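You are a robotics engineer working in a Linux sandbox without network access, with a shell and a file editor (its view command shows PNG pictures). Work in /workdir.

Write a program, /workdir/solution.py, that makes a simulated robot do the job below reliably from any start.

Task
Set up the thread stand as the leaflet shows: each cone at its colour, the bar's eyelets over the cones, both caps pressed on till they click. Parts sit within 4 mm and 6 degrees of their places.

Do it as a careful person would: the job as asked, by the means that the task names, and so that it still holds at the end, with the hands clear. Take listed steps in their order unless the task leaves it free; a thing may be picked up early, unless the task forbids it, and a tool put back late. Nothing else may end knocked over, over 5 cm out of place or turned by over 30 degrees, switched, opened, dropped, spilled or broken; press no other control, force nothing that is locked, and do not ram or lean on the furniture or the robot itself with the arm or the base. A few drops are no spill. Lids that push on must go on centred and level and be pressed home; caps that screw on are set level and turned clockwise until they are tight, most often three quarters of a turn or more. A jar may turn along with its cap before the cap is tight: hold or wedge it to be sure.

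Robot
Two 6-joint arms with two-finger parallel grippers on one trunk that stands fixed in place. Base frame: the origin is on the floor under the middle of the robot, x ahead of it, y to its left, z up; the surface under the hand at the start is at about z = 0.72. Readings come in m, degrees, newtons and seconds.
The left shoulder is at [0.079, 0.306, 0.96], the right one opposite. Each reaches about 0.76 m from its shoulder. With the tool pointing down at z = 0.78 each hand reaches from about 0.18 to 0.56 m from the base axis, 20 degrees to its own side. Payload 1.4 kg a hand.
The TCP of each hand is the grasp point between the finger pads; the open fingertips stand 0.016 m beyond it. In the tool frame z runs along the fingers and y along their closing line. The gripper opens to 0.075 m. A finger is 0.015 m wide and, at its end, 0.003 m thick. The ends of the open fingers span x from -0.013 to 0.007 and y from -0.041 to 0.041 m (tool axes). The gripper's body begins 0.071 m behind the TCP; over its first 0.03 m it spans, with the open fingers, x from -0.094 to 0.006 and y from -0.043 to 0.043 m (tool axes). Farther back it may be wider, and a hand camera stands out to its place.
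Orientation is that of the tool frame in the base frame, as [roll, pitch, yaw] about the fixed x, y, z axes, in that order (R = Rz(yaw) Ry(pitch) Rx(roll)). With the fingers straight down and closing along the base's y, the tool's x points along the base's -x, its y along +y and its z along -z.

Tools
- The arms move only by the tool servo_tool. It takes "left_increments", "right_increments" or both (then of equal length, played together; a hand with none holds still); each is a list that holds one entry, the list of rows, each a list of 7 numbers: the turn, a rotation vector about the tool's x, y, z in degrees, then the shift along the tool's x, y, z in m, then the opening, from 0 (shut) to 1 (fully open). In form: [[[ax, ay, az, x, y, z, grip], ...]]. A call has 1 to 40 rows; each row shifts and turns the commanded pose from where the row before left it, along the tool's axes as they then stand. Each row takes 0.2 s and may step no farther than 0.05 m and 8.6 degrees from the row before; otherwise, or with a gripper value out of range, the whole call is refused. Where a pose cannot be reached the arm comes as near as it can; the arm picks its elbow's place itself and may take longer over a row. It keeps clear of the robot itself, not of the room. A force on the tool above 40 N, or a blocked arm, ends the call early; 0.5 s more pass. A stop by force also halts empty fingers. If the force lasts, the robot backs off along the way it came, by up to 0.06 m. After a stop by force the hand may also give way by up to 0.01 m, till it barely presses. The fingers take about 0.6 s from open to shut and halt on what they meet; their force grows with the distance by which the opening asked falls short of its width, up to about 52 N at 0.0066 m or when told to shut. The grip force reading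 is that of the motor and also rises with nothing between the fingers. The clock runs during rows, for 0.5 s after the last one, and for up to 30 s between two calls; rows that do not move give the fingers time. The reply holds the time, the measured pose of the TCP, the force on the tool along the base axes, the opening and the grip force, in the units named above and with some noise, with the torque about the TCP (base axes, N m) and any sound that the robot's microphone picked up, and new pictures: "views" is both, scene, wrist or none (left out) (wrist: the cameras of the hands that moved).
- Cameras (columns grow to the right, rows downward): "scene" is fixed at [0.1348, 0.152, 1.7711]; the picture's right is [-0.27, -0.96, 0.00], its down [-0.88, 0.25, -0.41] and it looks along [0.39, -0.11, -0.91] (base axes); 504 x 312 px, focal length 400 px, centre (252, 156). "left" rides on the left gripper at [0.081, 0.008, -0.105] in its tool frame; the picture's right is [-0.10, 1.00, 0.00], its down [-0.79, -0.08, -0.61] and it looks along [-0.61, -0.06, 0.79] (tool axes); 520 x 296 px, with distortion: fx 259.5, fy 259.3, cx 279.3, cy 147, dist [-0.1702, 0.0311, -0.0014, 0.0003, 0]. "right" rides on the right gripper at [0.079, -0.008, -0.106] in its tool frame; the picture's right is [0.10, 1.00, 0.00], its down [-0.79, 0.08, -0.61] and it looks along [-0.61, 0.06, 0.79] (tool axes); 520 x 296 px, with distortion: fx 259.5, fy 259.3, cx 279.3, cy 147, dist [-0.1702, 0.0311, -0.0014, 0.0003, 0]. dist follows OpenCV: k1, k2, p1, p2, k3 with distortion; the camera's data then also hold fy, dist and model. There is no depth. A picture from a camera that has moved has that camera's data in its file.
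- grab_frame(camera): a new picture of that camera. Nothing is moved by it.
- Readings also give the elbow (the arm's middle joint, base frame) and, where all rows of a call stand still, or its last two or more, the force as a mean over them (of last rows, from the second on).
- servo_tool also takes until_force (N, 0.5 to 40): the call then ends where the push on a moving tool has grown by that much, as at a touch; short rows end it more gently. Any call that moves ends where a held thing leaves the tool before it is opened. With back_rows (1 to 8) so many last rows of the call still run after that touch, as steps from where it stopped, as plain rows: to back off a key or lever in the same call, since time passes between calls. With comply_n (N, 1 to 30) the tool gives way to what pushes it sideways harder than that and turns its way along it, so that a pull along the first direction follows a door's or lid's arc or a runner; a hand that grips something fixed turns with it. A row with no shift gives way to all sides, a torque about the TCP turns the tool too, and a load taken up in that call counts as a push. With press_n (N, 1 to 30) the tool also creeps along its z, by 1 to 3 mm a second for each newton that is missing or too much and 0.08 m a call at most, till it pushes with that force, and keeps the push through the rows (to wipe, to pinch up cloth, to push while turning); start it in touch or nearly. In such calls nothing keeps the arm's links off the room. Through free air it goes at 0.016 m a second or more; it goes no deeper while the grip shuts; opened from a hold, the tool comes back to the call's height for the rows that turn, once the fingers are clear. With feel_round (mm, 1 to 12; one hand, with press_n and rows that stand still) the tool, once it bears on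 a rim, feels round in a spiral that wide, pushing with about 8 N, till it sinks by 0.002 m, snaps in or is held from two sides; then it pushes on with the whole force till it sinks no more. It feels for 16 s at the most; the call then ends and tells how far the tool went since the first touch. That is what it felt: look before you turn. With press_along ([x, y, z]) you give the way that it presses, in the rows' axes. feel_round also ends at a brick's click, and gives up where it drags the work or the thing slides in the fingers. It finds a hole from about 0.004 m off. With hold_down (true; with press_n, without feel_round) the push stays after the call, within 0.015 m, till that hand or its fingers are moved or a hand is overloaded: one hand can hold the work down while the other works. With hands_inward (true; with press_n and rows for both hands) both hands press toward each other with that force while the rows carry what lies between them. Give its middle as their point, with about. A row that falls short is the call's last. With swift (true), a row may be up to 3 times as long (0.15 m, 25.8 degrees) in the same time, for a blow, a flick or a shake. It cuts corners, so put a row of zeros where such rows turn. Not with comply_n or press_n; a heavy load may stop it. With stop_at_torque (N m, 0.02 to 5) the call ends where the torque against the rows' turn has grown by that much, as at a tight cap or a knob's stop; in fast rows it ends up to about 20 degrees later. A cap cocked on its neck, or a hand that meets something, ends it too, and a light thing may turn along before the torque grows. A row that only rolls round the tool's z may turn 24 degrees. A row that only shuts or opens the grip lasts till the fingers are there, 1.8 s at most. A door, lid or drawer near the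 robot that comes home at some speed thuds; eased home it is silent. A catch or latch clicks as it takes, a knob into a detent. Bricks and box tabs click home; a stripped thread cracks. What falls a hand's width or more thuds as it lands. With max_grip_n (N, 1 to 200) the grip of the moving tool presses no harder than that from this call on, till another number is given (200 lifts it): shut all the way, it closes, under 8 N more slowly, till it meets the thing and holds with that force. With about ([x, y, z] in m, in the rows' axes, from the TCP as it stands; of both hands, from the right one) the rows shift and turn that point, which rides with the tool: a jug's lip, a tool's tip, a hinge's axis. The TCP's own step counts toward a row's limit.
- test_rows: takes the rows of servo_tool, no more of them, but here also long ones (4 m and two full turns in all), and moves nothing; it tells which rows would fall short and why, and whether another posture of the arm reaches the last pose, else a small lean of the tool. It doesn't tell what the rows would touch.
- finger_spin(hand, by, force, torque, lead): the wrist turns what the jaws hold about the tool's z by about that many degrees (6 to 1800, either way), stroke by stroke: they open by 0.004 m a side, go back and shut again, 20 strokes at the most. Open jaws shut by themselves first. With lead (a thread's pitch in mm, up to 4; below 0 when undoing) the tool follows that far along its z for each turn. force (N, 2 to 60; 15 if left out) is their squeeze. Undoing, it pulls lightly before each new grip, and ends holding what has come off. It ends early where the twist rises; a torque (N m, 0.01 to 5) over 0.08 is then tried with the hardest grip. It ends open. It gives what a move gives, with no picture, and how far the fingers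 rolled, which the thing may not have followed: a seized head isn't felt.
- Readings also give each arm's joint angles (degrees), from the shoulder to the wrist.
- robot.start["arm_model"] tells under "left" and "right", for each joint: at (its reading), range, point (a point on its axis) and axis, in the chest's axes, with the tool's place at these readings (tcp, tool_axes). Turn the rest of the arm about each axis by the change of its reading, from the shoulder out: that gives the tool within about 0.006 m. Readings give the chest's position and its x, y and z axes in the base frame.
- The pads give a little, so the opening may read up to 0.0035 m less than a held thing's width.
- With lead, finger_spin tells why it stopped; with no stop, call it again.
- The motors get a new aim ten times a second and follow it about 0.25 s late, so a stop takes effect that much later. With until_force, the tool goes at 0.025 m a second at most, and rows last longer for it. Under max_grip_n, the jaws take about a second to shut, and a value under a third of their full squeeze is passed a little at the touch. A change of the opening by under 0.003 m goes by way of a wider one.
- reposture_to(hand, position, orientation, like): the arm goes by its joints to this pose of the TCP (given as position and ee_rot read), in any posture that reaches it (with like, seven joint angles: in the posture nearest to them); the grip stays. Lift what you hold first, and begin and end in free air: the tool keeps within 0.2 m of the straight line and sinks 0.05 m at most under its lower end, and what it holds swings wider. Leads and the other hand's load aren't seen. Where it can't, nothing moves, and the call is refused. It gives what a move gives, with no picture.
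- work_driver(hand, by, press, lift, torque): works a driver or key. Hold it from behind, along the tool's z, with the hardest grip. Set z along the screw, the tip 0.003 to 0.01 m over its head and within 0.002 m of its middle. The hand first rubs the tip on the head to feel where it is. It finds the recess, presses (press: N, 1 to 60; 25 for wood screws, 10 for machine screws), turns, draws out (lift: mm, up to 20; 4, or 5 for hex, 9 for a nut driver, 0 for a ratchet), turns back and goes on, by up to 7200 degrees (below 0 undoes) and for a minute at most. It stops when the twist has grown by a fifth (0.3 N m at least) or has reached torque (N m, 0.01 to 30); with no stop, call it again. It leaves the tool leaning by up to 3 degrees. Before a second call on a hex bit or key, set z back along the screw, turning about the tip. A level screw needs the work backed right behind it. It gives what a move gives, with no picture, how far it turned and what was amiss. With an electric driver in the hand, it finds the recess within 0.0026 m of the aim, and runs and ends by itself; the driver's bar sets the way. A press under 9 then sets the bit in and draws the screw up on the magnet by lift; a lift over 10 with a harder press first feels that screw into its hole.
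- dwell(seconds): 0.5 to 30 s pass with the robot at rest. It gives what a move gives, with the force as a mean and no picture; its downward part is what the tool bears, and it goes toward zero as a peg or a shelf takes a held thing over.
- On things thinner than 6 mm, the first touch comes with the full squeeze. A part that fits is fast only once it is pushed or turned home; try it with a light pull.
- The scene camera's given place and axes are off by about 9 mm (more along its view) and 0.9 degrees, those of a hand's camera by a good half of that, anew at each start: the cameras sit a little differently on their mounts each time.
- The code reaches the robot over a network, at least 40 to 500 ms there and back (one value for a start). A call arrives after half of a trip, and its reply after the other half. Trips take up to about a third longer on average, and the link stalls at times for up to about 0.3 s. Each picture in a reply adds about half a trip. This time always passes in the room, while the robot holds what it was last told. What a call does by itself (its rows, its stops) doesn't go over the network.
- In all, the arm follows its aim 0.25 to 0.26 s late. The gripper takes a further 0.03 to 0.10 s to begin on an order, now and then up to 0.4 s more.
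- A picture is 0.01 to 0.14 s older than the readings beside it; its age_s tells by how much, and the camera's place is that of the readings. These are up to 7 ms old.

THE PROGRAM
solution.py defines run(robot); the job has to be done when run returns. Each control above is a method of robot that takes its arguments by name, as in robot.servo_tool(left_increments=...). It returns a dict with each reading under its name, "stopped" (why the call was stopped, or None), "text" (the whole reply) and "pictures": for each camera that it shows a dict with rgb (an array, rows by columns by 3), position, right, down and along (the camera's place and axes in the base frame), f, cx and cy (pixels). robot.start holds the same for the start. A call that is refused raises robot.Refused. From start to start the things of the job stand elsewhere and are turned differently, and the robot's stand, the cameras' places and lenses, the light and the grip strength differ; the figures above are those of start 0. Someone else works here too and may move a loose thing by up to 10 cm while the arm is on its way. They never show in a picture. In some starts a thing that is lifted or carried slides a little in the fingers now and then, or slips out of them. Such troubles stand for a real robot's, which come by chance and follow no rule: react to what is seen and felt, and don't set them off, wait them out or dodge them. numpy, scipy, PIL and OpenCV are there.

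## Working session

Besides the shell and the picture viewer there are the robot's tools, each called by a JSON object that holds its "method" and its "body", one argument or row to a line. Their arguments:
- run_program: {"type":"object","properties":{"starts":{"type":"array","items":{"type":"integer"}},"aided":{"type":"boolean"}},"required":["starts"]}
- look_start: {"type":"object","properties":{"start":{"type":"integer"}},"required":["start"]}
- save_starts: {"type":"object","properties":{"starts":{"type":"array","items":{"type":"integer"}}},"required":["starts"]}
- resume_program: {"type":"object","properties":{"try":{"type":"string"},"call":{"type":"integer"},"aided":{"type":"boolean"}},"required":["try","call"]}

Start 0 reads:
time: 0.0
left_position: [0.3862, 0.4283, 0.9479]
left_ee_rot: [179.0, 0.0, -179.8]
left_wrist_force: [-0.7, 0.0, -0.5]
left_ft_torque: [0.0, 0.01, 0.02]
left_opening: 0.075
left_gripper_force: 0.1
left_joint angles: [-18.7, 26.6, 0.0, 78.9, 74.1, 91.0, -18.5]
left_elbow: [0.1887, 0.3424, 1.1934]
right_position: [0.3198, -0.2317, 0.9958]
right_ee_rot: [179.2, 0.5, -180.0]
right_wrist_force: [-0.4, 0.5, 0.1]
right_ft_torque: [-0.01, 0.0, -0.03]
right_opening: 0.0751
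right_gripper_force: 0.1
right_joint angles: [12.3, 8.1, 0.0, 92.3, 79.0, 89.3, 12.3]
right_elbow: [0.1121, -0.2884, 1.2203]
chest position: [0.0001, 0.0001, 0.96]
chest axes: [[1.0, 0.0, 0.0], [0.0, 1.0, 0.0], [0.0, 0.0, 1.0]]
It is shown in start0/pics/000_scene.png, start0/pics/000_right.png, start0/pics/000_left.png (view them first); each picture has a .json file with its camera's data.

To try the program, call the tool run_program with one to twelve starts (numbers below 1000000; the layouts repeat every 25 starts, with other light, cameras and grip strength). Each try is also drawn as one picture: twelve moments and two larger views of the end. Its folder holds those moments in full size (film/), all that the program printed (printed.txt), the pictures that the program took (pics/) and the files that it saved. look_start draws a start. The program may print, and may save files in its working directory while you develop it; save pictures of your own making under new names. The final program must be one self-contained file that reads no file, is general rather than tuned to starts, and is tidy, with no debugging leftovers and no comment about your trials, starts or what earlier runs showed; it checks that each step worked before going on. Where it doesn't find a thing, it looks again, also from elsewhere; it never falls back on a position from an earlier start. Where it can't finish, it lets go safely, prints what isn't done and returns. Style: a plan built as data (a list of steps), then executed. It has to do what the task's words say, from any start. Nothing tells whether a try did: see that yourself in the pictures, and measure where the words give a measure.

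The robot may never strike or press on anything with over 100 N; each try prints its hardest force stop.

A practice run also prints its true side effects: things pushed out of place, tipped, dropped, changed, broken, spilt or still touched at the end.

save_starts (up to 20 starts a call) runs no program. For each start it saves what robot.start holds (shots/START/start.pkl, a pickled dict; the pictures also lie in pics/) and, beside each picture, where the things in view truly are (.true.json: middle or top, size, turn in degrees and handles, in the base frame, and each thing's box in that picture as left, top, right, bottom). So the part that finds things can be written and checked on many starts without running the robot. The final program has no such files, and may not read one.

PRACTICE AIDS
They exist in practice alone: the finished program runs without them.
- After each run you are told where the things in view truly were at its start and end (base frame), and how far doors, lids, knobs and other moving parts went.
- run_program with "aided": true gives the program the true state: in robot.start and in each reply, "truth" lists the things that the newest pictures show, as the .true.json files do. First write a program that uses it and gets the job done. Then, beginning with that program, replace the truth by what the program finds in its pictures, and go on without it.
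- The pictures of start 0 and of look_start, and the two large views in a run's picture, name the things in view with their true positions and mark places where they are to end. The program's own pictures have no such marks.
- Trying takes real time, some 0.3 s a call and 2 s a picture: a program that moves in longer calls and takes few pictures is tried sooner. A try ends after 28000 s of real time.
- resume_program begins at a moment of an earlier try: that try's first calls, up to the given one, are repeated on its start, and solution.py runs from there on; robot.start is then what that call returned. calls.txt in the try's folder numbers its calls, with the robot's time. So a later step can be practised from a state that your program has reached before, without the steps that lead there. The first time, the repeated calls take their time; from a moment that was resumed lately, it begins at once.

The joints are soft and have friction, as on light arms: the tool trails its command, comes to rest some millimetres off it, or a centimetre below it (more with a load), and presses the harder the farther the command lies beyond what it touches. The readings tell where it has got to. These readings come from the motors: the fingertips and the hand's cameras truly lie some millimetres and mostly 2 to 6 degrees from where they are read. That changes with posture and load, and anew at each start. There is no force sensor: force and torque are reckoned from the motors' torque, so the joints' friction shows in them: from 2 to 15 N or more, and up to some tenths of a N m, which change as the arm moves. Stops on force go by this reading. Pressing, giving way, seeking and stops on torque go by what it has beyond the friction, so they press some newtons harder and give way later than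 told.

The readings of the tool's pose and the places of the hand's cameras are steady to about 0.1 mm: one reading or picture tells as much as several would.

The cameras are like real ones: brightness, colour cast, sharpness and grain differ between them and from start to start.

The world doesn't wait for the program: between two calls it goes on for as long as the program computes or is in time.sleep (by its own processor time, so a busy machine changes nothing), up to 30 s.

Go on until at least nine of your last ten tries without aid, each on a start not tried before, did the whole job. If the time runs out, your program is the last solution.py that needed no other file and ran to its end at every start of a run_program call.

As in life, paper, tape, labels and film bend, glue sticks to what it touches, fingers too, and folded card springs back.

```bash
cd /workdir; ls -laR . | head -50; cat start0/pics/*.json; nproc; free -g; python3 -V; python3 -c "import cv2, scipy, numpy; print(cv2.__version__, scipy.__version__, numpy.__version__)"; pip list 2>/dev/null
```

```text
.:
total 16
drwxr-xr-x  4 agent agent 4096 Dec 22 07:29 .
drwxr-xr-x 22 root  root  4096 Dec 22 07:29 ..
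drwxr-xr-x  2 agent agent 4096 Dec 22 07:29 pics
drwxr-xr-x  3 agent agent 4096 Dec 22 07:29 start0

./pics:
total 8
drwxr-xr-x 2 agent agent 4096 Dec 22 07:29 .
drwxr-xr-x 4 agent agent 4096 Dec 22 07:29 ..

./start0:
total 12
drwxr-xr-x 3 agent agent 4096 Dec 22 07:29 .
drwxr-xr-x 4 agent agent 4096 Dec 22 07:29 ..
drwxr-xr-x 2 agent agent 4096 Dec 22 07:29 pics

./start0/pics:
total 676
drwxr-xr-x 2 agent agent   4096 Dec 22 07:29 .
drwxr-xr-x 3 agent agent   4096 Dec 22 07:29 ..
-rw-r--r-- 1 agent agent    276 Jan  1  1970 000_left.json
-rw-r--r-- 1 agent agent 201264 Jan  1  1970 000_left.png
-rw-r--r-- 1 agent agent    275 Jan  1  1970 000_right.json
-rw-r--r-- 1 agent agent 210992 Jan  1  1970 000_right.png
-rw-r--r-- 1 agent agent    196 Jan  1  1970 000_scene.json
-rw-r--r-- 1 agent agent 253022 Jan  1  1970 000_scene.png
{"position": [0.3064, 0.4336, 1.0542], "right": [0.0939, 0.9954, 0.0175], "down": [0.7866, -0.085, 0.6114], "along": [0.6102, -0.0436, -0.791], "f": 259.5, "cx": 279.3, "cy": 147.0, "fy": 259.3, "dist": [-0.1702, 0.0311, -0.0014, 0.0003, 0], "model": "radial", "age_s": 0.044}{"position": [0.2399, -0.241, 1.1007], "right": [-0.0973, 0.9952, 0.0125], "down": [0.7819, 0.0687, 0.6195], "along": [0.6158, 0.07, -0.7849], "f": 259.5, "cx": 279.3, "cy": 147.0, "fy": 259.3, "dist": [-0.1702, 0.0311, -0.0014, 0.0003, 0], "model": "radial", "age_s": 0.042}{"position": [0.1348, 0.152, 1.7711], "right": [-0.2732, -0.962, 0.0], "down": [-0.8779, 0.2493, -0.4087], "along": [0.3932, -0.1117, -0.9127], "f": 400.4, "cx": 252.0, "cy": 156.0, "age_s": 0.04}2
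               total        used        free      shared  buff/cache   available
Mem:               3           0           3           0           0           3
Swap:              0           0           0
Python 3.13.15
4.12.0 1.16.1 2.3.5
```

View /workdir/start0/pics/000_scene.png

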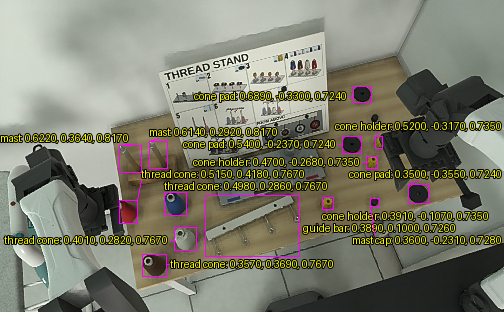

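View /workdir/start0/pics/000_right.png

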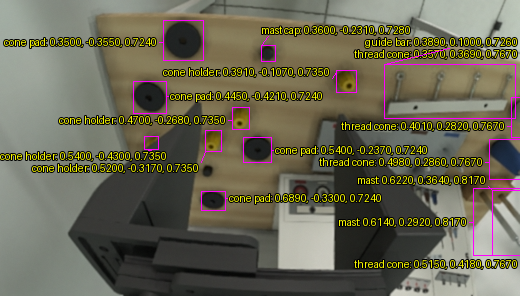

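View /workdir/start0/pics/000_left.png

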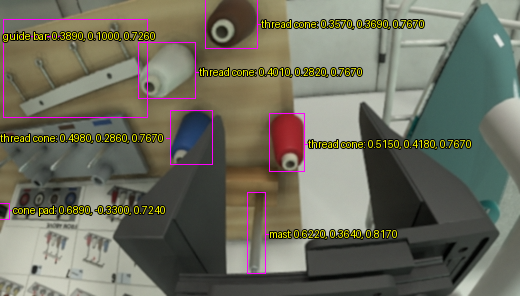

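{"method": "save_starts", "body": {
  "starts": [0,1,2,3,4,5,6,7,8,9,10,11,12]
}}

```text
shots/0: start.pkl, pics/000_scene.true.json, pics/000_right.true.json, pics/000_left.true.json
shots/1: start.pkl, pics/000_scene.true.json, pics/000_right.true.json, pics/000_left.true.json
shots/2: start.pkl, pics/000_scene.true.json, pics/000_right.true.json, pics/000_left.true.json
shots/3: start.pkl, pics/000_scene.true.json, pics/000_right.true.json, pics/000_left.true.json
shots/4: start.pkl, pics/000_scene.true.json, pics/000_right.true.json, pics/000_left.true.json
shots/5: start.pkl, pics/000_scene.true.json, pics/000_right.true.json, pics/000_left.true.json
shots/6: start.pkl, pics/000_scene.true.json, pics/000_right.true.json, pics/000_left.true.json
shots/7: start.pkl, pics/000_scene.true.json, pics/000_right.true.json, pics/000_left.true.json
shots/8: start.pkl, pics/000_scene.true.json, pics/000_right.true.json, pics/000_left.true.json
shots/9: start.pkl, pics/000_scene.true.json, pics/000_right.true.json, pics/000_left.true.json
shots/10: start.pkl, pics/000_scene.true.json, pics/000_right.true.json, pics/000_left.true.json
shots/11: start.pkl, pics/000_scene.true.json, pics/000_right.true.json, pics/000_left.true.json
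shots/12: start.pkl, pics/000_scene.true.json, pics/000_right.true.json, pics/000_left.true.json
```

{"method": "look_start", "body": {
  "start": 1
}}

```text
time: 0.0
left_position: [0.275, -0.0143, 0.9509]
left_ee_rot: [-179.8, 0.9, 179.7]
left_wrist_force: [-0.8, 0.0, 0.3]
left_ft_torque: [-0.04, 0.02, 0.0]
left_opening: 0.075
left_gripper_force: 0.1
left_joint angles: [50.8, 30.0, 0.0, 73.1, 76.2, 90.6, 50.4]
left_elbow: [0.156, 0.1843, 1.1928]
right_position: [0.3115, -0.2977, 0.9494]
right_ee_rot: [179.5, 0.7, -179.6]
right_wrist_force: [-1.2, 0.3, -0.1]
right_ft_torque: [0.01, -0.02, 0.03]
right_opening: 0.0751
right_gripper_force: 0.1
right_joint angles: [0.2, 4.9, 0.0, 106.3, 68.1, 89.5, -0.2]
right_elbow: [0.1026, -0.3015, 1.2224]
chest position: [0.0002, 0.0001, 0.9598]
chest axes: [[1.0, 0.0, 0.0], [0.0, 1.0, 0.0], [0.0, 0.0, 1.0]]
pictures: runs/002_start1/pics/000_scene.png, runs/002_start1/pics/000_right.png, runs/002_start1/pics/000_left.png
```

```bash
cd /workdir; ls -R shots/0 runs; cat shots/0/pics/000_scene.true.json; python3 -c "
import pickle
d=pickle.load(open('shots/0/start.pkl','rb'))
for k,v in d.items():
    if k=='pictures':
        for c,p in v.items(): print(c,{a:(b.shape if a=='rgb' else b) for a,b in p.items()})
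    else: print(k,repr(v))
"
```

```text
runs:
002_start1

runs/002_start1:
pics

runs/002_start1/pics:
000_left.json
000_left.png
000_right.json
000_right.png
000_scene.json
000_scene.png

shots/0:
pics
start.pkl

shots/0/pics:
000_left.json
000_left.png
000_left.true.json
000_right.json
000_right.png
000_right.true.json
000_scene.json
000_scene.png
000_scene.true.json
{"time_s": 0.0, "things": [{"name": "cone pad", "centre": [0.54, -0.237, 0.724], "size": [0.052, 0.049, 0.008], "yaw": 31.0, "tilt": 0, "foot_top_z": [0.72, 0.728], "box": [342, 136, 361, 153]}, {"name": "cone holder", "centre": [0.47, -0.268, 0.735], "size": [0.028, 0.028, 0.03], "yaw": 163.0, "tilt": 0, "foot_top_z": [0.72, 0.75], "box": [366, 156, 377, 168]}, {"name": "thread cone", "centre": [0.498, 0.286, 0.767], "size": [0.051, 0.048, 0.094], "yaw": 118.0, "tilt": 0, "foot_top_z": [0.72, 0.814], "box": [164, 192, 186, 215]}, {"name": "cone pad", "centre": [0.445, -0.421, 0.724], "size": [0.052, 0.049, 0.008], "yaw": 57.0, "tilt": 0, "foot_top_z": [0.72, 0.728]}, {"name": "cone holder", "centre": [0.391, -0.107, 0.735], "size": [0.028, 0.028, 0.03], "yaw": 99.0, "tilt": 0, "foot_top_z": [0.72, 0.75], "box": [322, 197, 333, 209]}, {"name": "thread cone", "centre": [0.357, 0.369, 0.767], "size": [0.051, 0.048, 0.094], "yaw": 132.0, "tilt": 0, "foot_top_z": [0.72, 0.814], "box": [142, 254, 166, 276]}, {"name": "cone pad", "centre": [0.35, -0.355, 0.724], "size": [0.052, 0.049, 0.008], "yaw": -176.0, "tilt": 0, "foot_top_z": [0.72, 0.728], "box": [408, 184, 428, 203]}, {"name": "cone holder", "centre": [0.54, -0.43, 0.735], "size": [0.028, 0.028, 0.03], "yaw": -156.0, "tilt": 0, "foot_top_z": [0.72, 0.75]}, {"name": "thread cone", "centre": [0.401, 0.282, 0.767], "size": [0.051, 0.048, 0.094], "yaw": -85.0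, "tilt": 0, "foot_top_z": [0.72, 0.814], "box": [174, 227, 196, 250]}, {"name": "cone pad", "centre": [0.689, -0.33, 0.724], "size": [0.052, 0.049, 0.008], "yaw": 105.0, "tilt": 0, "foot_top_z": [0.72, 0.728], "box": [353, 86, 371, 102]}, {"name": "cone holder", "centre": [0.52, -0.317, 0.735], "size": [0.028, 0.028, 0.03], "yaw": -89.0, "tilt": 0, "foot_top_z": [0.72, 0.75], "box": [375, 136, 382, 148]}, {"name": "thread cone", "centre": [0.515, 0.418, 0.767], "size": [0.051, 0.048, 0.094], "yaw": 159.0, "tilt": 1, "foot_top_z": [0.719, 0.815], "box": [119, 200, 137, 223]}, {"name": "mast", "centre": [0.622, 0.364, 0.817], "size": [0.014, 0.014, 0.186], "yaw": -7.0, "tilt": 0, "foot_top_z": [0.724, 0.91], "box": [119, 145, 141, 172]}, {"name": "mast", "centre": [0.614, 0.292, 0.817], "size": [0.014, 0.014, 0.186], "yaw": -7.0, "tilt": 0, "foot_top_z": [0.724, 0.91], "box": [149, 141, 167, 168]}, {"name": "guide bar", "centre": [0.389, 0.1, 0.726], "size": [0.25, 0.073, 0.012], "yaw": -82.0, "tilt": 0, "foot_top_z": [0.72, 0.732], "box": [205, 195, 299, 256]}, {"name": "mast cap", "centre": [0.36, -0.231, 0.728], "size": [0.02, 0.02, 0.017], "yaw": 17.0, "tilt": 0, "foot_top_z": [0.72, 0.737], "box": [370, 198, 379, 206]}]}stopped None
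text 'time: 0.0\nleft_position: [0.3862, 0.4283, 0.9479]\nleft_ee_rot: [179.0, 0.0, -179.8]\nleft_wrist_force: [-0.7, 0.0, -0.5]\nleft_ft_torque: [0.0, 0.01, 0.02]\nleft_opening: 0.075\nleft_gripper_force: 0.1\nleft_joint angles: [-18.7, 26.6, 0.0, 78.9, 74.1, 91.0, -18.5]\nleft_elbow: [0.1887, 0.3424, 1.1934]\nright_position: [0.3198, -0.2317, 0.9958]\nright_ee_rot: [179.2, 0.5, -180.0]\nright_wrist_force: [-0.4, 0.5, 0.1]\nright_ft_torque: [-0.01, 0.0, -0.03]\nright_opening: 0.0751\nright_gripper_force: 0.1\nright_joint angles: [12.3, 8.1, 0.0, 92.3, 79.0, 89.3, 12.3]\nright_elbow: [0.1121, -0.2884, 1.2203]\nchest position: [0.0001, 0.0001, 0.96]\nchest axes: [[1.0, 0.0, 0.0], [0.0, 1.0, 0.0], [0.0, 0.0, 1.0]]'
time 0.0
left_position [0.3862, 0.4283, 0.9479]
left_ee_rot [179.0, 0.0, -179.8]
left_wrist_force [-0.7, 0.0, -0.5]
left_ft_torque [0.0, 0.01, 0.02]
left_opening 0.075
left_gripper_force 0.1
left_joint angles [-18.7, 26.6, 0.0, 78.9, 74.1, 91.0, -18.5]
left_elbow [0.1887, 0.3424, 1.1934]
right_position [0.3198, -0.2317, 0.9958]
right_ee_rot [179.2, 0.5, -180.0]
right_wrist_force [-0.4, 0.5, 0.1]
right_ft_torque [-0.01, 0.0, -0.03]
right_opening 0.0751
right_gripper_force 0.1
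right_joint angles [12.3, 8.1, 0.0, 92.3, 79.0, 89.3, 12.3]
right_elbow [0.1121, -0.2884, 1.2203]
chest position [0.0001, 0.0001, 0.96]
chest axes [[1.0, 0.0, 0.0], [0.0, 1.0, 0.0], [0.0, 0.0, 1.0]]
scene {'position': array([0.1348, 0.152 , 1.7711]), 'right': array([-0.2732, -0.962 ,  0.    ]), 'down': array([-0.8779,  0.2493, -0.4087]), 'along': array([ 0.3932, -0.1117, -0.9127]), 'f': 400.4, 'cx': 252.0, 'cy': 156.0, 'age_s': 0.04, 'rgb': (312, 504, 3)}
right {'position': array([ 0.2399, -0.241 ,  1.1007]), 'right': array([-0.0973,  0.9952,  0.0125]), 'down': array([0.7819, 0.0687, 0.6195]), 'along': array([ 0.6158,  0.07  , -0.7849]), 'f': 259.5, 'cx': 279.3, 'cy': 147.0, 'fy': 259.3, 'dist': array([-0.1702,  0.0311, -0.0014,  0.0003,  0.    ]), 'model': 'radial', 'age_s': 0.042, 'rgb': (296, 520, 3)}
left {'position': array([0.3064, 0.4336, 1.0542]), 'right': array([0.0939, 0.9954, 0.0175]), 'down': array([ 0.7866, -0.085 ,  0.6114]), 'along': array([ 0.6102, -0.0436, -0.791 ]), 'f': 259.5, 'cx': 279.3, 'cy': 147.0, 'fy': 259.3, 'dist': array([-0.1702,  0.0311, -0.0014,  0.0003,  0.    ]), 'model': 'radial', 'age_s': 0.044, 'rgb': (296, 520, 3)}
arm_model {'left': {'at': [-18.73, 26.61, 0.0, 78.91, 74.12, 90.95, -18.53], 'range': [[-148.0, 173.0], [-88.0, 118.0], [0.0, 0.0], [2.0, 175.0], [-88.0, 88.0], [2.0, 178.0], [-118.0, 118.0]], 'point': [[0.06, 0.3, -0.0409], [0.0789, 0.3064, 0.0], [0.0789, 0.3064, 0.0], [0.1909, 0.3444, 0.236], [0.4297, 0.4253, 0.2283], [0.4675, 0.4382, 0.1546], [0.4302, 0.4261, 0.119]], 'axis': [[0.0, 0.0, -1.0], [-0.3211, 0.9471, 0.0], [0.0, 0.0, 0.0], [-0.3211, 0.9471, 0.0], [-0.3211, 0.9471, 0.0], [0.947, 0.3211, 0.0064], [-0.0007, -0.0178, 0.9998]], 'slides': [False, False, False, False, False, False, False], 'tcp': [0.3863, 0.4283, -0.012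], 'tool_axes': [[-1.0, -0.0036, -0.0008], [-0.0036, 0.9998, 0.0178], [0.0007, 0.0178, -0.9998]]}, 'right': {'at': [12.32, 8.06, 0.0, 92.3, 79.01, 89.34, 12.35], 'range': [[-148.0, 173.0], [-88.0, 118.0], [0.0, 0.0], [2.0, 175.0], [-88.0, 88.0], [2.0, 178.0], [-118.0, 118.0]], 'point': [[0.06, -0.3, -0.0409], [0.0795, -0.2957, 0.0], [0.0795, -0.2957, 0.0], [0.1157, -0.2878, 0.2614], [0.3617, -0.2341, 0.2764], [0.4011, -0.2255, 0.2028], [0.3628, -0.2334, 0.1671]], 'axis': [[0.0, 0.0, 1.0], [-0.2134, 0.977, 0.0], [0.0, 0.0, 0.0], [-0.2134, 0.977, 0.0], [-0.2134, 0.977, 0.0], [-0.9769, -0.2134, -0.0111], [0.0083, 0.0136, -0.9999]], 'slides': [False, False, False, False, False, False, False], 'tcp': [0.3199, -0.2316, 0.0357], 'tool_axes': [[-1.0, 0.0004, -0.0083], [0.0003, 0.9999, 0.0136], [0.0083, 0.0136, -0.9999]]}}
```

View /workdir/runs/002_start1/pics/000_scene.png

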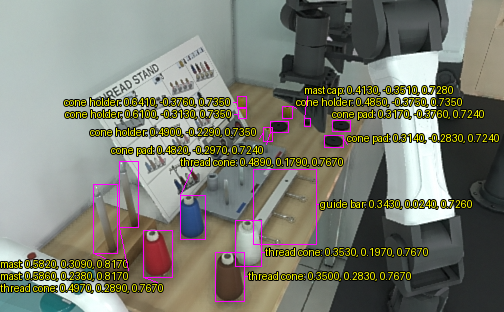

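```bash
cd /workdir; mkdir -p v; cat > up.py <<'E'
import sys, cv2, numpy as np
# up.py out scale cols files...
out=sys.argv[1]; s=float(sys.argv[2]); cols=int(sys.argv[3])
ims=[]
for f in sys.argv[4:]:
    crop=None
    if '@' in f:
        f,c=f.split('@'); crop=list(map(int,c.split(',')))
    im=cv2.imread(f)
    if crop: im=im[crop[1]:crop[3],crop[0]:crop[2]]
    im=cv2.resize(im,None,fx=s,fy=s,interpolation=cv2.INTER_CUBIC)
    cv2.putText(im,'/'.join(f.split('/')[-3:]).replace('pics/','').replace('.png',''),(3,12),0,0.42,(0,255,255),1)
    ims.append(im)
H=max(i.shape[0] for i in ims); W=max(i.shape[1] for i in ims)
rows=(len(ims)+cols-1)//cols
o=np.zeros((rows*H,cols*W,3),np.uint8)
for k,i in enumerate(ims):
    o[k//cols*H:k//cols*H+i.shape[0],k%cols*W:k%cols*W+i.shape[1]]=i
cv2.imwrite(out,o)
E
python3 up.py v/a.png 5 1 shots/0/pics/000_scene.png@100,20,440,290; python3 up.py v/b.png 1 3 shots/{1,2,3,4,5,6,7,8,9,10,11,12}/pics/000_scene.png
```

```text
(no output)
```

View /workdir/v/a.png

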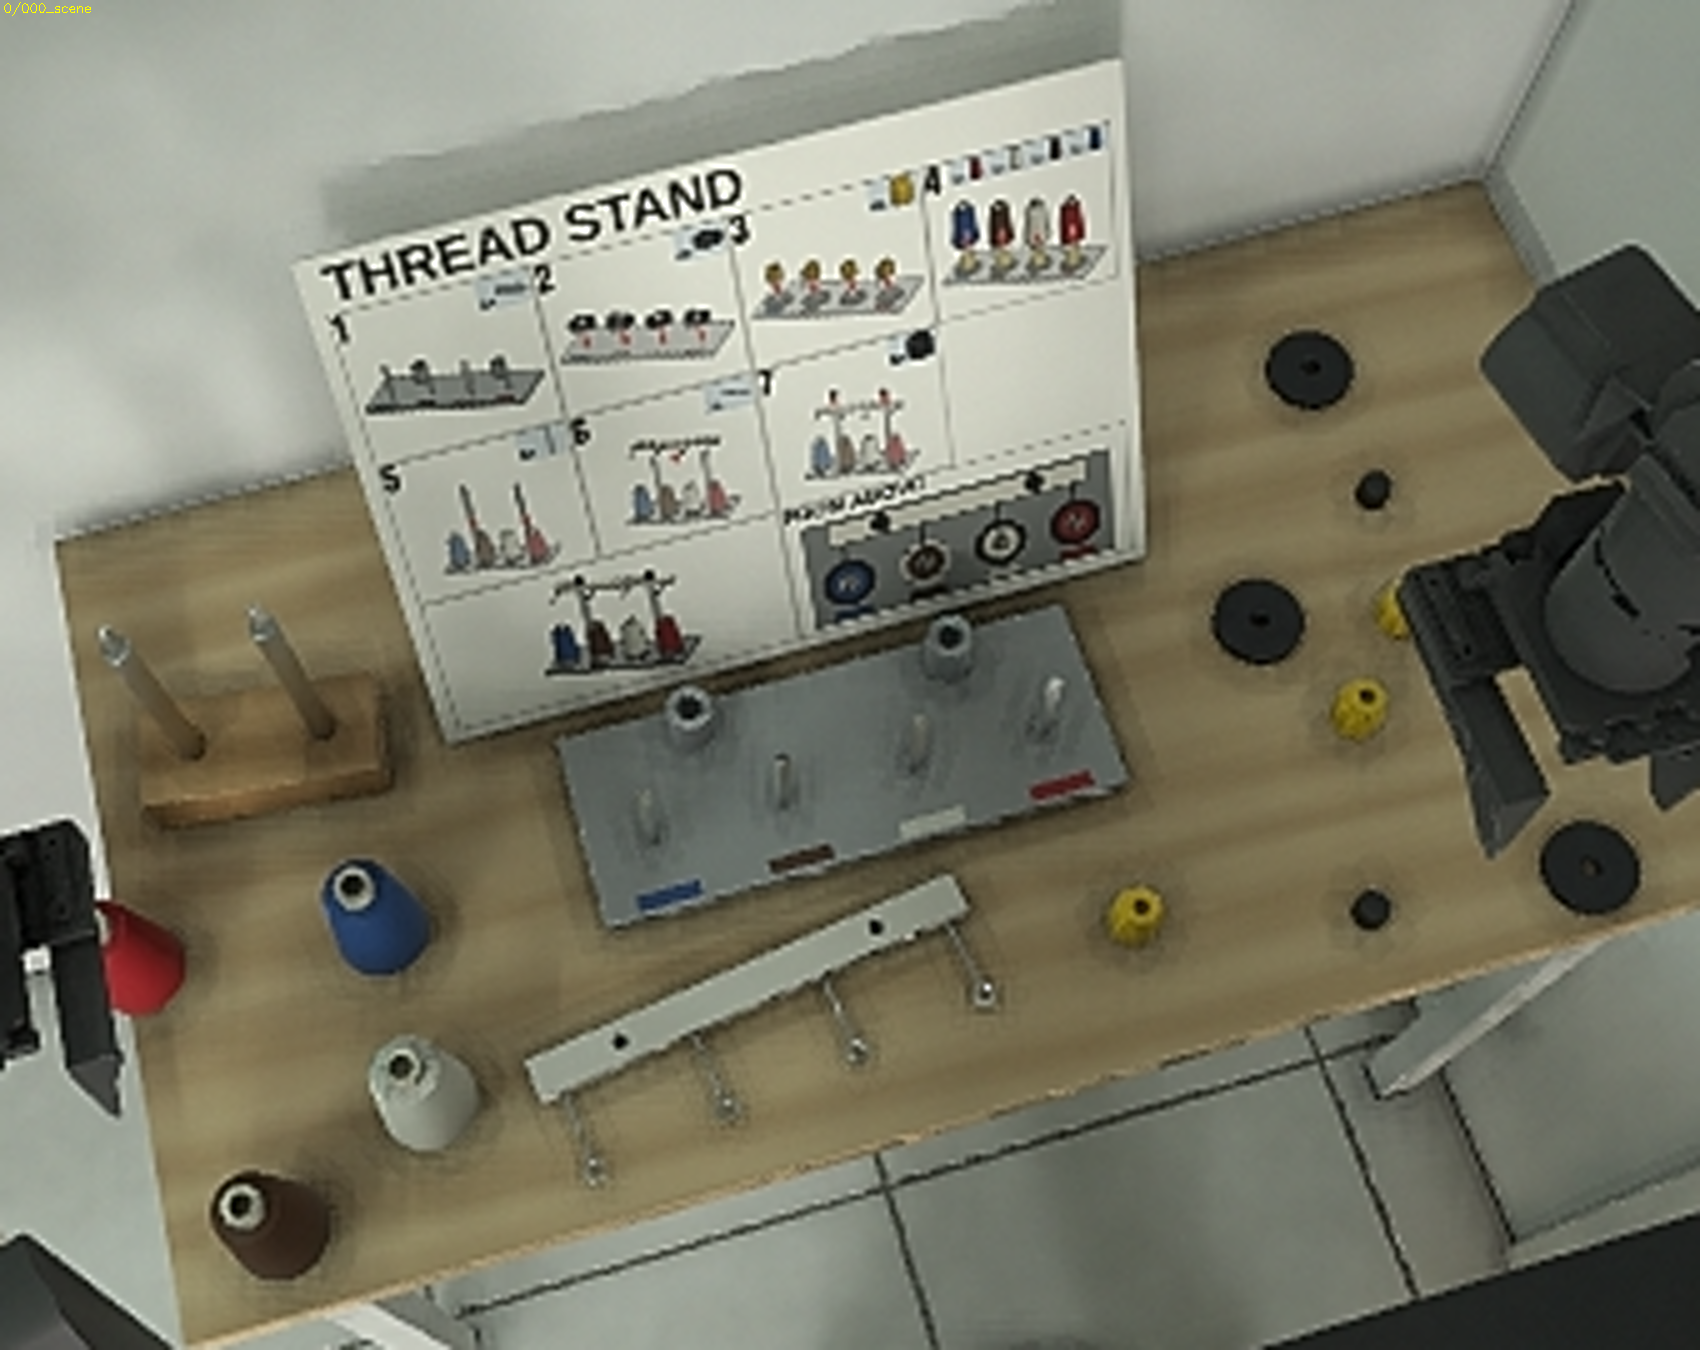

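View /workdir/v/b.png

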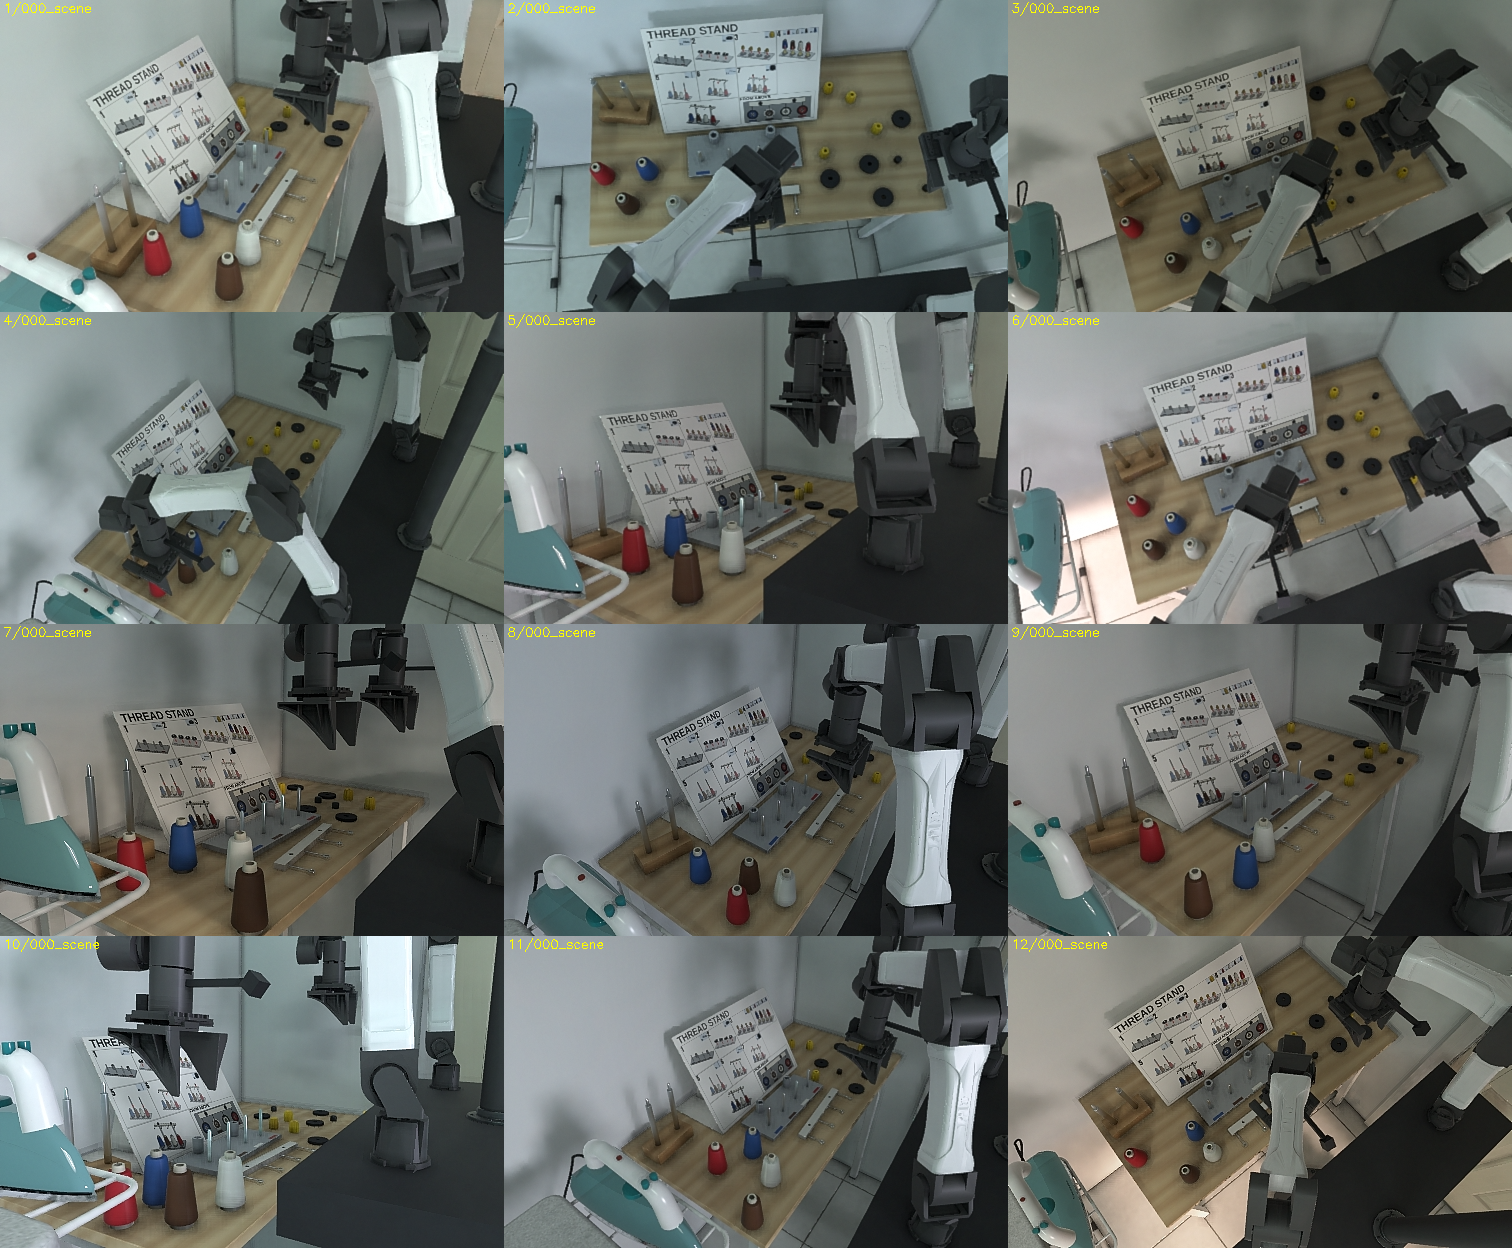

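{"method": "save_starts", "body": {
  "starts": [13,14,15,16,17,18,19,20,21,22,23,24]
}}

```text
shots/13: start.pkl, pics/000_scene.true.json, pics/000_right.true.json, pics/000_left.true.json
shots/14: start.pkl, pics/000_scene.true.json, pics/000_right.true.json, pics/000_left.true.json
shots/15: start.pkl, pics/000_scene.true.json, pics/000_right.true.json, pics/000_left.true.json
shots/16: start.pkl, pics/000_scene.true.json, pics/000_right.true.json, pics/000_left.true.json
shots/17: start.pkl, pics/000_scene.true.json, pics/000_right.true.json, pics/000_left.true.json
shots/18: start.pkl, pics/000_scene.true.json, pics/000_right.true.json, pics/000_left.true.json
shots/19: start.pkl, pics/000_scene.true.json, pics/000_right.true.json, pics/000_left.true.json
shots/20: start.pkl, pics/000_scene.true.json, pics/000_right.true.json, pics/000_left.true.json
shots/21: start.pkl, pics/000_scene.true.json, pics/000_right.true.json, pics/000_left.true.json
shots/22: start.pkl, pics/000_scene.true.json, pics/000_right.true.json, pics/000_left.true.json
shots/23: start.pkl, pics/000_scene.true.json, pics/000_right.true.json, pics/000_left.true.json
shots/24: start.pkl, pics/000_scene.true.json, pics/000_right.true.json, pics/000_left.true.json
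```

```bash
cd /workdir; cat > tab.py <<'E'
import json,pickle,glob,numpy as np
for s in range(25):
    th={}
    for f in glob.glob(f'shots/{s}/pics/*.true.json'):
        for t in json.load(open(f))['things']:
            th[(t['name'],tuple(t['centre']))]=t
    d=pickle.load(open(f'shots/{s}/start.pkl','rb'))
    print('==',s,'L',d['left_position'],'R',d['right_position'],'cam',d['pictures']['scene']['position'],d['pictures']['scene']['f'], d['chest position'])
    names=sorted(set(k[0] for k in th))
    for n in names:
        print('  ',n,[ (t['centre'][0],t['centre'][1])+((t['yaw'],) if n in('guide bar','mast') else ()) for k,t in th.items() if k[0]==n], set((tuple(t['size']),t['foot_top_z'][0]) for k,t in th.items() if k[0]==n) if s<2 or n=='guide bar' else '')
E
python3 tab.py
```

```text
== 0 L [0.3862, 0.4283, 0.9479] R [0.3198, -0.2317, 0.9958] cam [0.1348 0.152  1.7711] 400.4 [0.0001, 0.0001, 0.96]
   cone holder [(0.47, -0.268), (0.391, -0.107), (0.54, -0.43), (0.52, -0.317)] {((0.028, 0.028, 0.03), 0.72)}
   cone pad [(0.54, -0.237), (0.445, -0.421), (0.35, -0.355), (0.689, -0.33)] {((0.052, 0.049, 0.008), 0.72)}
   guide bar [(0.389, 0.1, -82.0)] {((0.25, 0.073, 0.012), 0.72)}
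   mast [(0.622, 0.364, -7.0), (0.614, 0.292, -7.0)] {((0.014, 0.014, 0.186), 0.724)}
   mast cap [(0.36, -0.231)] {((0.02, 0.02, 0.017), 0.72)}
   thread cone [(0.498, 0.286), (0.357, 0.369), (0.401, 0.282), (0.515, 0.418)] {((0.051, 0.048, 0.094), 0.719), ((0.051, 0.048, 0.094), 0.72)}
== 1 L [0.275, -0.0143, 0.9509] R [0.3115, -0.2977, 0.9494] cam [0.1147 0.6948 1.3369] 418.4 [0.0002, 0.0001, 0.9598]
   cone holder [(0.61, -0.313), (0.641, -0.376), (0.49, -0.229), (0.485, -0.375)] {((0.028, 0.028, 0.03), 0.72)}
   cone pad [(0.314, -0.283), (0.317, -0.376), (0.482, -0.297), (0.4, -0.43)] {((0.052, 0.049, 0.008), 0.72)}
   guide bar [(0.343, 0.024, -91.0)] {((0.25, 0.073, 0.012), 0.72)}
   mast [(0.582, 0.309, 3.0), (0.586, 0.238, 3.0)] {((0.014, 0.014, 0.186), 0.724)}
   mast cap [(0.413, -0.351)] {((0.02, 0.02, 0.017), 0.72)}
   thread cone [(0.489, 0.179), (0.35, 0.283), (0.353, 0.197), (0.497, 0.289)] {((0.051, 0.048, 0.094), 0.72)}
== 2 L [0.2749, 0.0179, 0.9507] R [0.3096, -0.3634, 1.0154] cam [0.1362 0.0297 1.811 ] 428.6 [-0.0, 0.0001, 0.9598]
   cone holder [(0.651, -0.293), (0.55, -0.347), (0.495, -0.194), (0.687, -0.235)] 
   cone pad [(0.425, -0.199), (0.361, -0.329), (0.576, -0.423), (0.454, -0.31)] 
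   guide bar [(0.379, 0.012, -90.0)] {((0.25, 0.073, 0.012), 0.72)}
   mast [(0.678, 0.366, -11.0), (0.664, 0.296, -11.0)] 
   mast cap [(0.374, -0.446)] 
   thread cone [(0.491, 0.273), (0.405, 0.323), (0.384, 0.202), (0.49, 0.386)] 
== 3 L [0.2741, 0.0139, 0.9508] R [0.3133, -0.241, 1.0154] cam [0.1348 0.1554 1.7343] 374.3 [0.0001, -0.0, 0.9599]
   cone holder [(0.618, -0.358), (0.341, -0.149), (0.487, -0.23), (0.349, -0.384)] 
   cone pad [(0.405, -0.292), (0.695, -0.28), (0.445, -0.4), (0.543, -0.307)] 
   guide bar [(0.335, 0.013, -89.0)] {((0.25, 0.073, 0.012), 0.72)}
   mast [(0.596, 0.376, 10.0), (0.608, 0.305, 10.0)] 
   mast cap [(0.335, -0.208)] 
   thread cone [(0.434, 0.232), (0.351, 0.298), (0.351, 0.2), (0.483, 0.378)] 
== 4 L [0.3842, 0.434, 0.9491] R [0.3329, -0.3375, 0.9495] cam [1.6000e-03 7.9850e-01 1.7833e+00] 428.6 [-0.0001, -0.0001, 0.9601]
   cone holder [(0.584, -0.249), (0.52, -0.345), (0.363, -0.348), (0.511, -0.238)] 
   cone pad [(0.379, -0.178), (0.366, -0.276), (0.466, -0.414), (0.684, -0.257)] 
   guide bar [(0.399, -0.005, -84.0)] {((0.25, 0.073, 0.012), 0.72)}
   mast [(0.61, 0.363, -3.0), (0.606, 0.291, -3.0)] 
   mast cap [(0.538, -0.394)] 
   thread cone [(0.496, 0.245), (0.466, 0.324), (0.377, 0.246), (0.51, 0.394)] 
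== 5 L [0.275, 0.0083, 0.9507] R [0.3252, -0.2236, 1.0061] cam [-0.0606  0.7888  1.0848] 419.8 [0.0001, 0.0001, 0.96]
   cone holder [(0.311, -0.37), (0.669, -0.252), (0.464, -0.236), (0.472, -0.312)] 
   cone pad [(0.319, -0.173), (0.624, -0.395), (0.398, -0.196), (0.538, -0.297)] 
   guide bar [(0.346, 0.022, -95.0)] {((0.25, 0.073, 0.012), 0.72)}
   mast [(0.637, 0.367, -6.0), (0.629, 0.296, -6.0)] 
   mast cap [(0.295, -0.329)] 
   thread cone [(0.496, 0.228), (0.363, 0.341), (0.362, 0.222), (0.511, 0.318)] 
== 6 L [0.2725, 0.0345, 0.9502] R [0.2582, -0.2972, 1.0171] cam [0.1533 0.0968 1.7693] 389.6 [0.0, 0.0001, 0.9601]
   cone holder [(0.542, -0.403), (0.606, -0.383), (0.709, -0.345), (0.369, -0.431)] 
   cone pad [(0.464, -0.506), (0.504, -0.257), (0.616, -0.31), (0.448, -0.35)] 
   guide bar [(0.375, -0.035, -87.0)] {((0.25, 0.073, 0.012), 0.72)}
   mast [(0.682, 0.308, 6.0), (0.69, 0.236, 6.0)] 
   mast cap [(0.407, -0.241)] 
   thread cone [(0.475, 0.226), (0.428, 0.297), (0.394, 0.199), (0.556, 0.307)] 
== 7 L [0.328, 0.0696, 0.9519] R [0.3139, -0.2408, 0.9496] cam [0.0295 0.7764 1.0426] 428.6 [0.0, -0.0001, 0.96]
   cone holder [(0.486, -0.344), (0.746, -0.235), (0.677, -0.292), (0.406, -0.292)] 
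   cone pad [(0.547, -0.334), (0.421, -0.175), (0.53, -0.178), (0.668, -0.364)] 
   guide bar [(0.389, 0.038, -84.0)] {((0.25, 0.073, 0.012), 0.72)}
   mast [(0.659, 0.353, -6.0), (0.652, 0.281, -6.0)] 
   mast cap [(0.481, -0.245)] 
   thread cone [(0.542, 0.261), (0.34, 0.344), (0.419, 0.258), (0.556, 0.361)] 
== 8 L [0.2751, 0.013, 0.9502] R [0.2647, -0.293, 1.0116] cam [0.0945 0.6405 1.3787] 351.0 [0.0001, -0.0001, 0.9598]
   cone holder [(0.637, -0.305), (0.307, -0.35), (0.377, -0.383), (0.549, -0.319)] 
   cone pad [(0.672, -0.464), (0.384, -0.47), (0.453, -0.276), (0.691, -0.382)] 
   guide bar [(0.34, -0.12, -88.0)] {((0.25, 0.073, 0.012), 0.72)}
   mast [(0.635, 0.304, -16.0), (0.615, 0.235, -16.0)] 
   mast cap [(0.375, -0.335)] 
   thread cone [(0.501, 0.271), (0.393, 0.228), (0.313, 0.208), (0.369, 0.301)] 
== 9 L [0.266, 0.0756, 0.992] R [0.3015, -0.2557, 1.0028] cam [0.0666 0.7716 1.272 ] 406.3 [-0.0, 0.0001, 0.9601]
   cone holder [(0.486, -0.331), (0.79, -0.354), (0.456, -0.141), (0.465, -0.394)] 
   cone pad [(0.535, -0.139), (0.543, -0.399), (0.708, -0.249), (0.455, -0.253)] 
   guide bar [(0.444, 0.07, -90.0)] {((0.25, 0.073, 0.012), 0.72)}
   mast [(0.759, 0.42, -25.0), (0.729, 0.355, -25.0)] 
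   mast cap [(0.394, -0.354)] 
   thread cone [(0.436, 0.327), (0.458, 0.432), (0.457, 0.245), (0.635, 0.387)] 
== 10 L [0.3063, 0.3809, 0.9477] R [0.2943, -0.2641, 1.0223] cam [-0.0135  0.8249  1.0424] 428.6 [-0.0, 0.0, 0.9601]
   cone holder [(0.478, -0.312), (0.415, -0.208), (0.478, -0.212), (0.273, -0.426)] 
   cone pad [(0.395, -0.313), (0.325, -0.149), (0.566, -0.311), (0.423, -0.44)] 
   guide bar [(0.348, 0.041, -95.0)] {((0.25, 0.073, 0.012), 0.72)}
   mast [(0.597, 0.354, -10.0), (0.585, 0.283, -10.0)] 
   mast cap [(0.361, -0.379)] 
   thread cone [(0.436, 0.316), (0.36, 0.351), (0.327, 0.264), (0.44, 0.395)] 
== 11 L [0.2746, 0.0172, 0.9508] R [0.2865, -0.2744, 1.0019] cam [0.1217 0.7345 1.419 ] 345.5 [0.0002, -0.0001, 0.9601]
   cone holder [(0.512, -0.164), (0.453, -0.425), (0.69, -0.3), (0.626, -0.331)] 
   cone pad [(0.373, -0.188), (0.368, -0.286), (0.537, -0.258), (0.529, -0.404)] 
   guide bar [(0.392, -0.014, -86.0)] {((0.25, 0.073, 0.012), 0.72)}
   mast [(0.692, 0.379, 2.0), (0.695, 0.307, 2.0)] 
   mast cap [(0.398, -0.39)] 
   thread cone [(0.486, 0.24), (0.37, 0.401), (0.399, 0.285), (0.529, 0.332)] 
== 12 L [0.2745, 0.0251, 0.9502] R [0.318, -0.2343, 1.0214] cam [0.1671 0.2279 1.7755] 361.3 [0.0, 0.0002, 0.96]
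   cone holder [(0.53, -0.217), (0.469, -0.407), (0.446, -0.184), (0.739, -0.239)] 
   cone pad [(0.398, -0.412), (0.418, -0.316), (0.662, -0.291), (0.527, -0.32)] 
   guide bar [(0.386, 0.011, -91.0)] {((0.25, 0.073, 0.012), 0.72)}
   mast [(0.643, 0.375, 1.0), (0.645, 0.303, 1.0)] 
   mast cap [(0.438, -0.229)] 
   thread cone [(0.475, 0.213), (0.387, 0.296), (0.395, 0.211), (0.519, 0.384)] 
== 13 L [0.3707, 0.4593, 0.9506] R [0.2787, -0.1827, 1.0149] cam [0.1487 0.4971 1.6252] 374.8 [-0.0, 0.0001, 0.9601]
   cone holder [(0.445, -0.313), (0.459, -0.159), (0.611, -0.206), (0.748, -0.197)] 
   cone pad [(0.542, -0.227), (0.467, -0.386), (0.682, -0.266), (0.546, -0.139)] 
   guide bar [(0.437, 0.029, 95.0)] {((0.25, 0.073, 0.012), 0.72)}
   mast [(0.663, 0.43, -8.0), (0.653, 0.358, -8.0)] 
   mast cap [(0.38, -0.37)] 
   thread cone [(0.549, 0.332), (0.426, 0.374), (0.462, 0.21), (0.54, 0.418)] 
== 14 L [0.3631, 0.4686, 0.9511] R [0.3087, -0.2457, 1.031] cam [0.1605 0.1742 1.8067] 415.8 [0.0001, -0.0, 0.9602]
   cone holder [(0.627, -0.376), (0.652, -0.182), (0.669, -0.29), (0.515, -0.299)] 
   cone pad [(0.402, -0.125), (0.367, -0.235), (0.498, -0.141), (0.492, -0.223)] 
   guide bar [(0.395, 0.052, -90.0)] {((0.25, 0.073, 0.012), 0.72)}
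   mast [(0.668, 0.422, -18.0), (0.646, 0.353, -18.0)] 
   mast cap [(0.397, -0.393)] 
   thread cone [(0.515, 0.282), (0.398, 0.414), (0.414, 0.302), (0.494, 0.403)] 
== 15 L [0.2691, 0.041, 0.994] R [0.3138, -0.2402, 0.9495] cam [ 0.     -0.0815  2.1077] 428.6 [-0.0, -0.0, 0.9601]
   cone holder [(0.432, -0.369), (0.729, -0.368), (0.654, -0.236), (0.365, -0.318)] 
   cone pad [(0.608, -0.301), (0.522, -0.425), (0.544, -0.206), (0.387, -0.228)] 
   guide bar [(0.394, 0.019, 89.0)] {((0.25, 0.073, 0.012), 0.72)}
   mast [(0.673, 0.371, 4.0), (0.678, 0.299, 4.0)] 
   mast cap [(0.452, -0.437)] 
   thread cone [(0.546, 0.263), (0.379, 0.371), (0.426, 0.246), (0.516, 0.356)] 
== 16 L [0.3038, 0.3857, 0.9476] R [0.288, -0.2692, 1.0292] cam [-0.1762  0.6062  1.8572] 428.6 [-0.0002, -0.0001, 0.96]
   cone holder [(0.554, -0.187), (0.703, -0.352), (0.599, -0.42), (0.676, -0.21)] 
   cone pad [(0.456, -0.275), (0.621, -0.281), (0.374, -0.245), (0.372, -0.379)] 
   guide bar [(0.379, 0.036, 96.0)] {((0.25, 0.073, 0.012), 0.72)}
   mast [(0.662, 0.372, -9.0), (0.652, 0.301, -9.0)] 
   mast cap [(0.371, -0.437)] 
   thread cone [(0.5, 0.228), (0.394, 0.361), (0.421, 0.27), (0.505, 0.354)] 
== 17 L [0.2738, 0.0257, 0.9507] R [0.3042, -0.2518, 1.0044] cam [0.0719 0.1788 1.7807] 408.2 [0.0001, -0.0001, 0.96]
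   cone holder [(0.376, -0.301), (0.571, -0.224), (0.629, -0.231), (0.528, -0.276)] 
   cone pad [(0.365, -0.149), (0.366, -0.37), (0.454, -0.233), (0.675, -0.327)] 
   guide bar [(0.396, 0.039, -97.0)] {((0.25, 0.073, 0.012), 0.72)}
   mast [(0.67, 0.366, -2.0), (0.667, 0.294, -2.0)] 
   mast cap [(0.443, -0.324)] 
   thread cone [(0.536, 0.289), (0.438, 0.409), (0.444, 0.251), (0.559, 0.388)] 
== 18 L [0.3029, 0.3879, 0.9477] R [0.3007, -0.2549, 1.0071] cam [-0.413   0.8532  2.0326] 428.6 [0.0001, -0.0, 0.96]
   cone holder [(0.656, -0.243), (0.684, -0.318), (0.64, -0.371), (0.386, -0.182)] 
   cone pad [(0.549, -0.181), (0.49, -0.441), (0.38, -0.354), (0.455, -0.267)] 
   guide bar [(0.388, 0.035, -94.0)] {((0.25, 0.073, 0.012), 0.72)}
   mast [(0.626, 0.382, 1.0), (0.628, 0.31, 1.0)] 
   mast cap [(0.454, -0.38)] 
   thread cone [(0.473, 0.251), (0.392, 0.323), (0.371, 0.244), (0.501, 0.356)] 
== 19 L [0.2749, 0.0233, 0.9503] R [0.3094, -0.2456, 1.0251] cam [0.172  0.6477 1.3911] 384.0 [0.0001, 0.0002, 0.9602]
   cone holder [(0.552, -0.493), (0.547, -0.252), (0.444, -0.334), (0.397, -0.465)] 
   cone pad [(0.434, -0.179), (0.556, -0.361), (0.75, -0.3), (0.661, -0.419)] 
   guide bar [(0.43, 0.011, 79.0)] {((0.25, 0.073, 0.012), 0.72)}
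   mast [(0.716, 0.31, 22.0), (0.743, 0.243, 22.0)] 
   mast cap [(0.433, -0.256)] 
   thread cone [(0.56, 0.184), (0.455, 0.27), (0.469, 0.193), (0.59, 0.268)] 
== 20 L [0.2735, 0.029, 0.9919] R [0.3097, -0.2463, 0.9497] cam [0.1723 0.6731 1.4333] 334.7 [0.0001, -0.0001, 0.96]
   cone holder [(0.46, -0.452), (0.366, -0.358), (0.649, -0.278), (0.572, -0.256)] 
   cone pad [(0.34, -0.186), (0.405, -0.289), (0.433, -0.176), (0.705, -0.352)] 
   guide bar [(0.401, 0.025, -91.0)] {((0.25, 0.073, 0.012), 0.72)}
   mast [(0.609, 0.358, 2.0), (0.611, 0.286, 2.0)] 
   mast cap [(0.447, -0.383)] 
   thread cone [(0.452, 0.234), (0.365, 0.336), (0.373, 0.235), (0.496, 0.339)] 
== 21 L [0.2718, 0.034, 0.9891] R [0.3678, -0.3055, 0.95] cam [0.2027 0.8678 1.1276] 418.6 [0.0, 0.0001, 0.9601]
   cone holder [(0.572, -0.263), (0.488, -0.437), (0.59, -0.417), (0.412, -0.334)] 
   cone pad [(0.393, -0.176), (0.407, -0.268), (0.494, -0.275), (0.494, -0.192)] 
   guide bar [(0.376, 0.025, -89.0)] {((0.25, 0.073, 0.012), 0.72)}
   mast [(0.612, 0.378, 3.0), (0.616, 0.306, 3.0)] 
   mast cap [(0.429, -0.39)] 
   thread cone [(0.499, 0.257), (0.351, 0.396), (0.398, 0.213), (0.493, 0.349)] 
== 22 L [0.2754, 0.0069, 0.9508] R [0.273, -0.2848, 1.0275] cam [0.1374 0.73   1.4291] 377.9 [0.0002, -0.0001, 0.9599]
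   cone holder [(0.625, -0.439), (0.53, -0.388), (0.327, -0.152), (0.441, -0.347)] 
   cone pad [(0.327, -0.428), (0.479, -0.236), (0.675, -0.294), (0.355, -0.345)] 
   guide bar [(0.344, 0.02, -90.0)] {((0.25, 0.073, 0.012), 0.72)}
   mast [(0.555, 0.382, -1.0), (0.554, 0.31, -1.0)] 
   mast cap [(0.41, -0.239)] 
   thread cone [(0.432, 0.231), (0.377, 0.385), (0.329, 0.24), (0.457, 0.336)] 
== 23 L [0.2753, 0.0151, 0.9754] R [0.3047, -0.3307, 0.9901] cam [0.061  0.8219 1.2043] 424.3 [-0.0001, -0.0, 0.96]
   cone holder [(0.662, -0.252), (0.527, -0.332), (0.667, -0.349), (0.408, -0.44)] 
   cone pad [(0.38, -0.339), (0.305, -0.209), (0.624, -0.413), (0.305, -0.396)] 
   guide bar [(0.339, 0.007, -96.0)] {((0.25, 0.073, 0.012), 0.72)}
   mast [(0.624, 0.355, 5.0), (0.63, 0.283, 5.0)] 
   mast cap [(0.419, -0.241)] 
   thread cone [(0.48, 0.263), (0.341, 0.385), (0.35, 0.225), (0.502, 0.362)] 
== 24 L [0.2751, 0.0004, 0.9505] R [0.2717, -0.287, 1.0082] cam [0.1264 0.0466 1.8047] 387.7 [-0.0, 0.0, 0.9601]
   cone holder [(0.452, -0.309), (0.387, -0.444), (0.524, -0.481), (0.697, -0.302)] 
   cone pad [(0.376, -0.311), (0.603, -0.313), (0.419, -0.222), (0.708, -0.465)] 
   guide bar [(0.396, -0.039, 95.0)] {((0.25, 0.073, 0.012), 0.72)}
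   mast [(0.601, 0.313, 16.0), (0.621, 0.243, 16.0)] 
   mast cap [(0.468, -0.362)] 
   thread cone [(0.507, 0.209), (0.388, 0.282), (0.426, 0.198), (0.501, 0.324)] 
```

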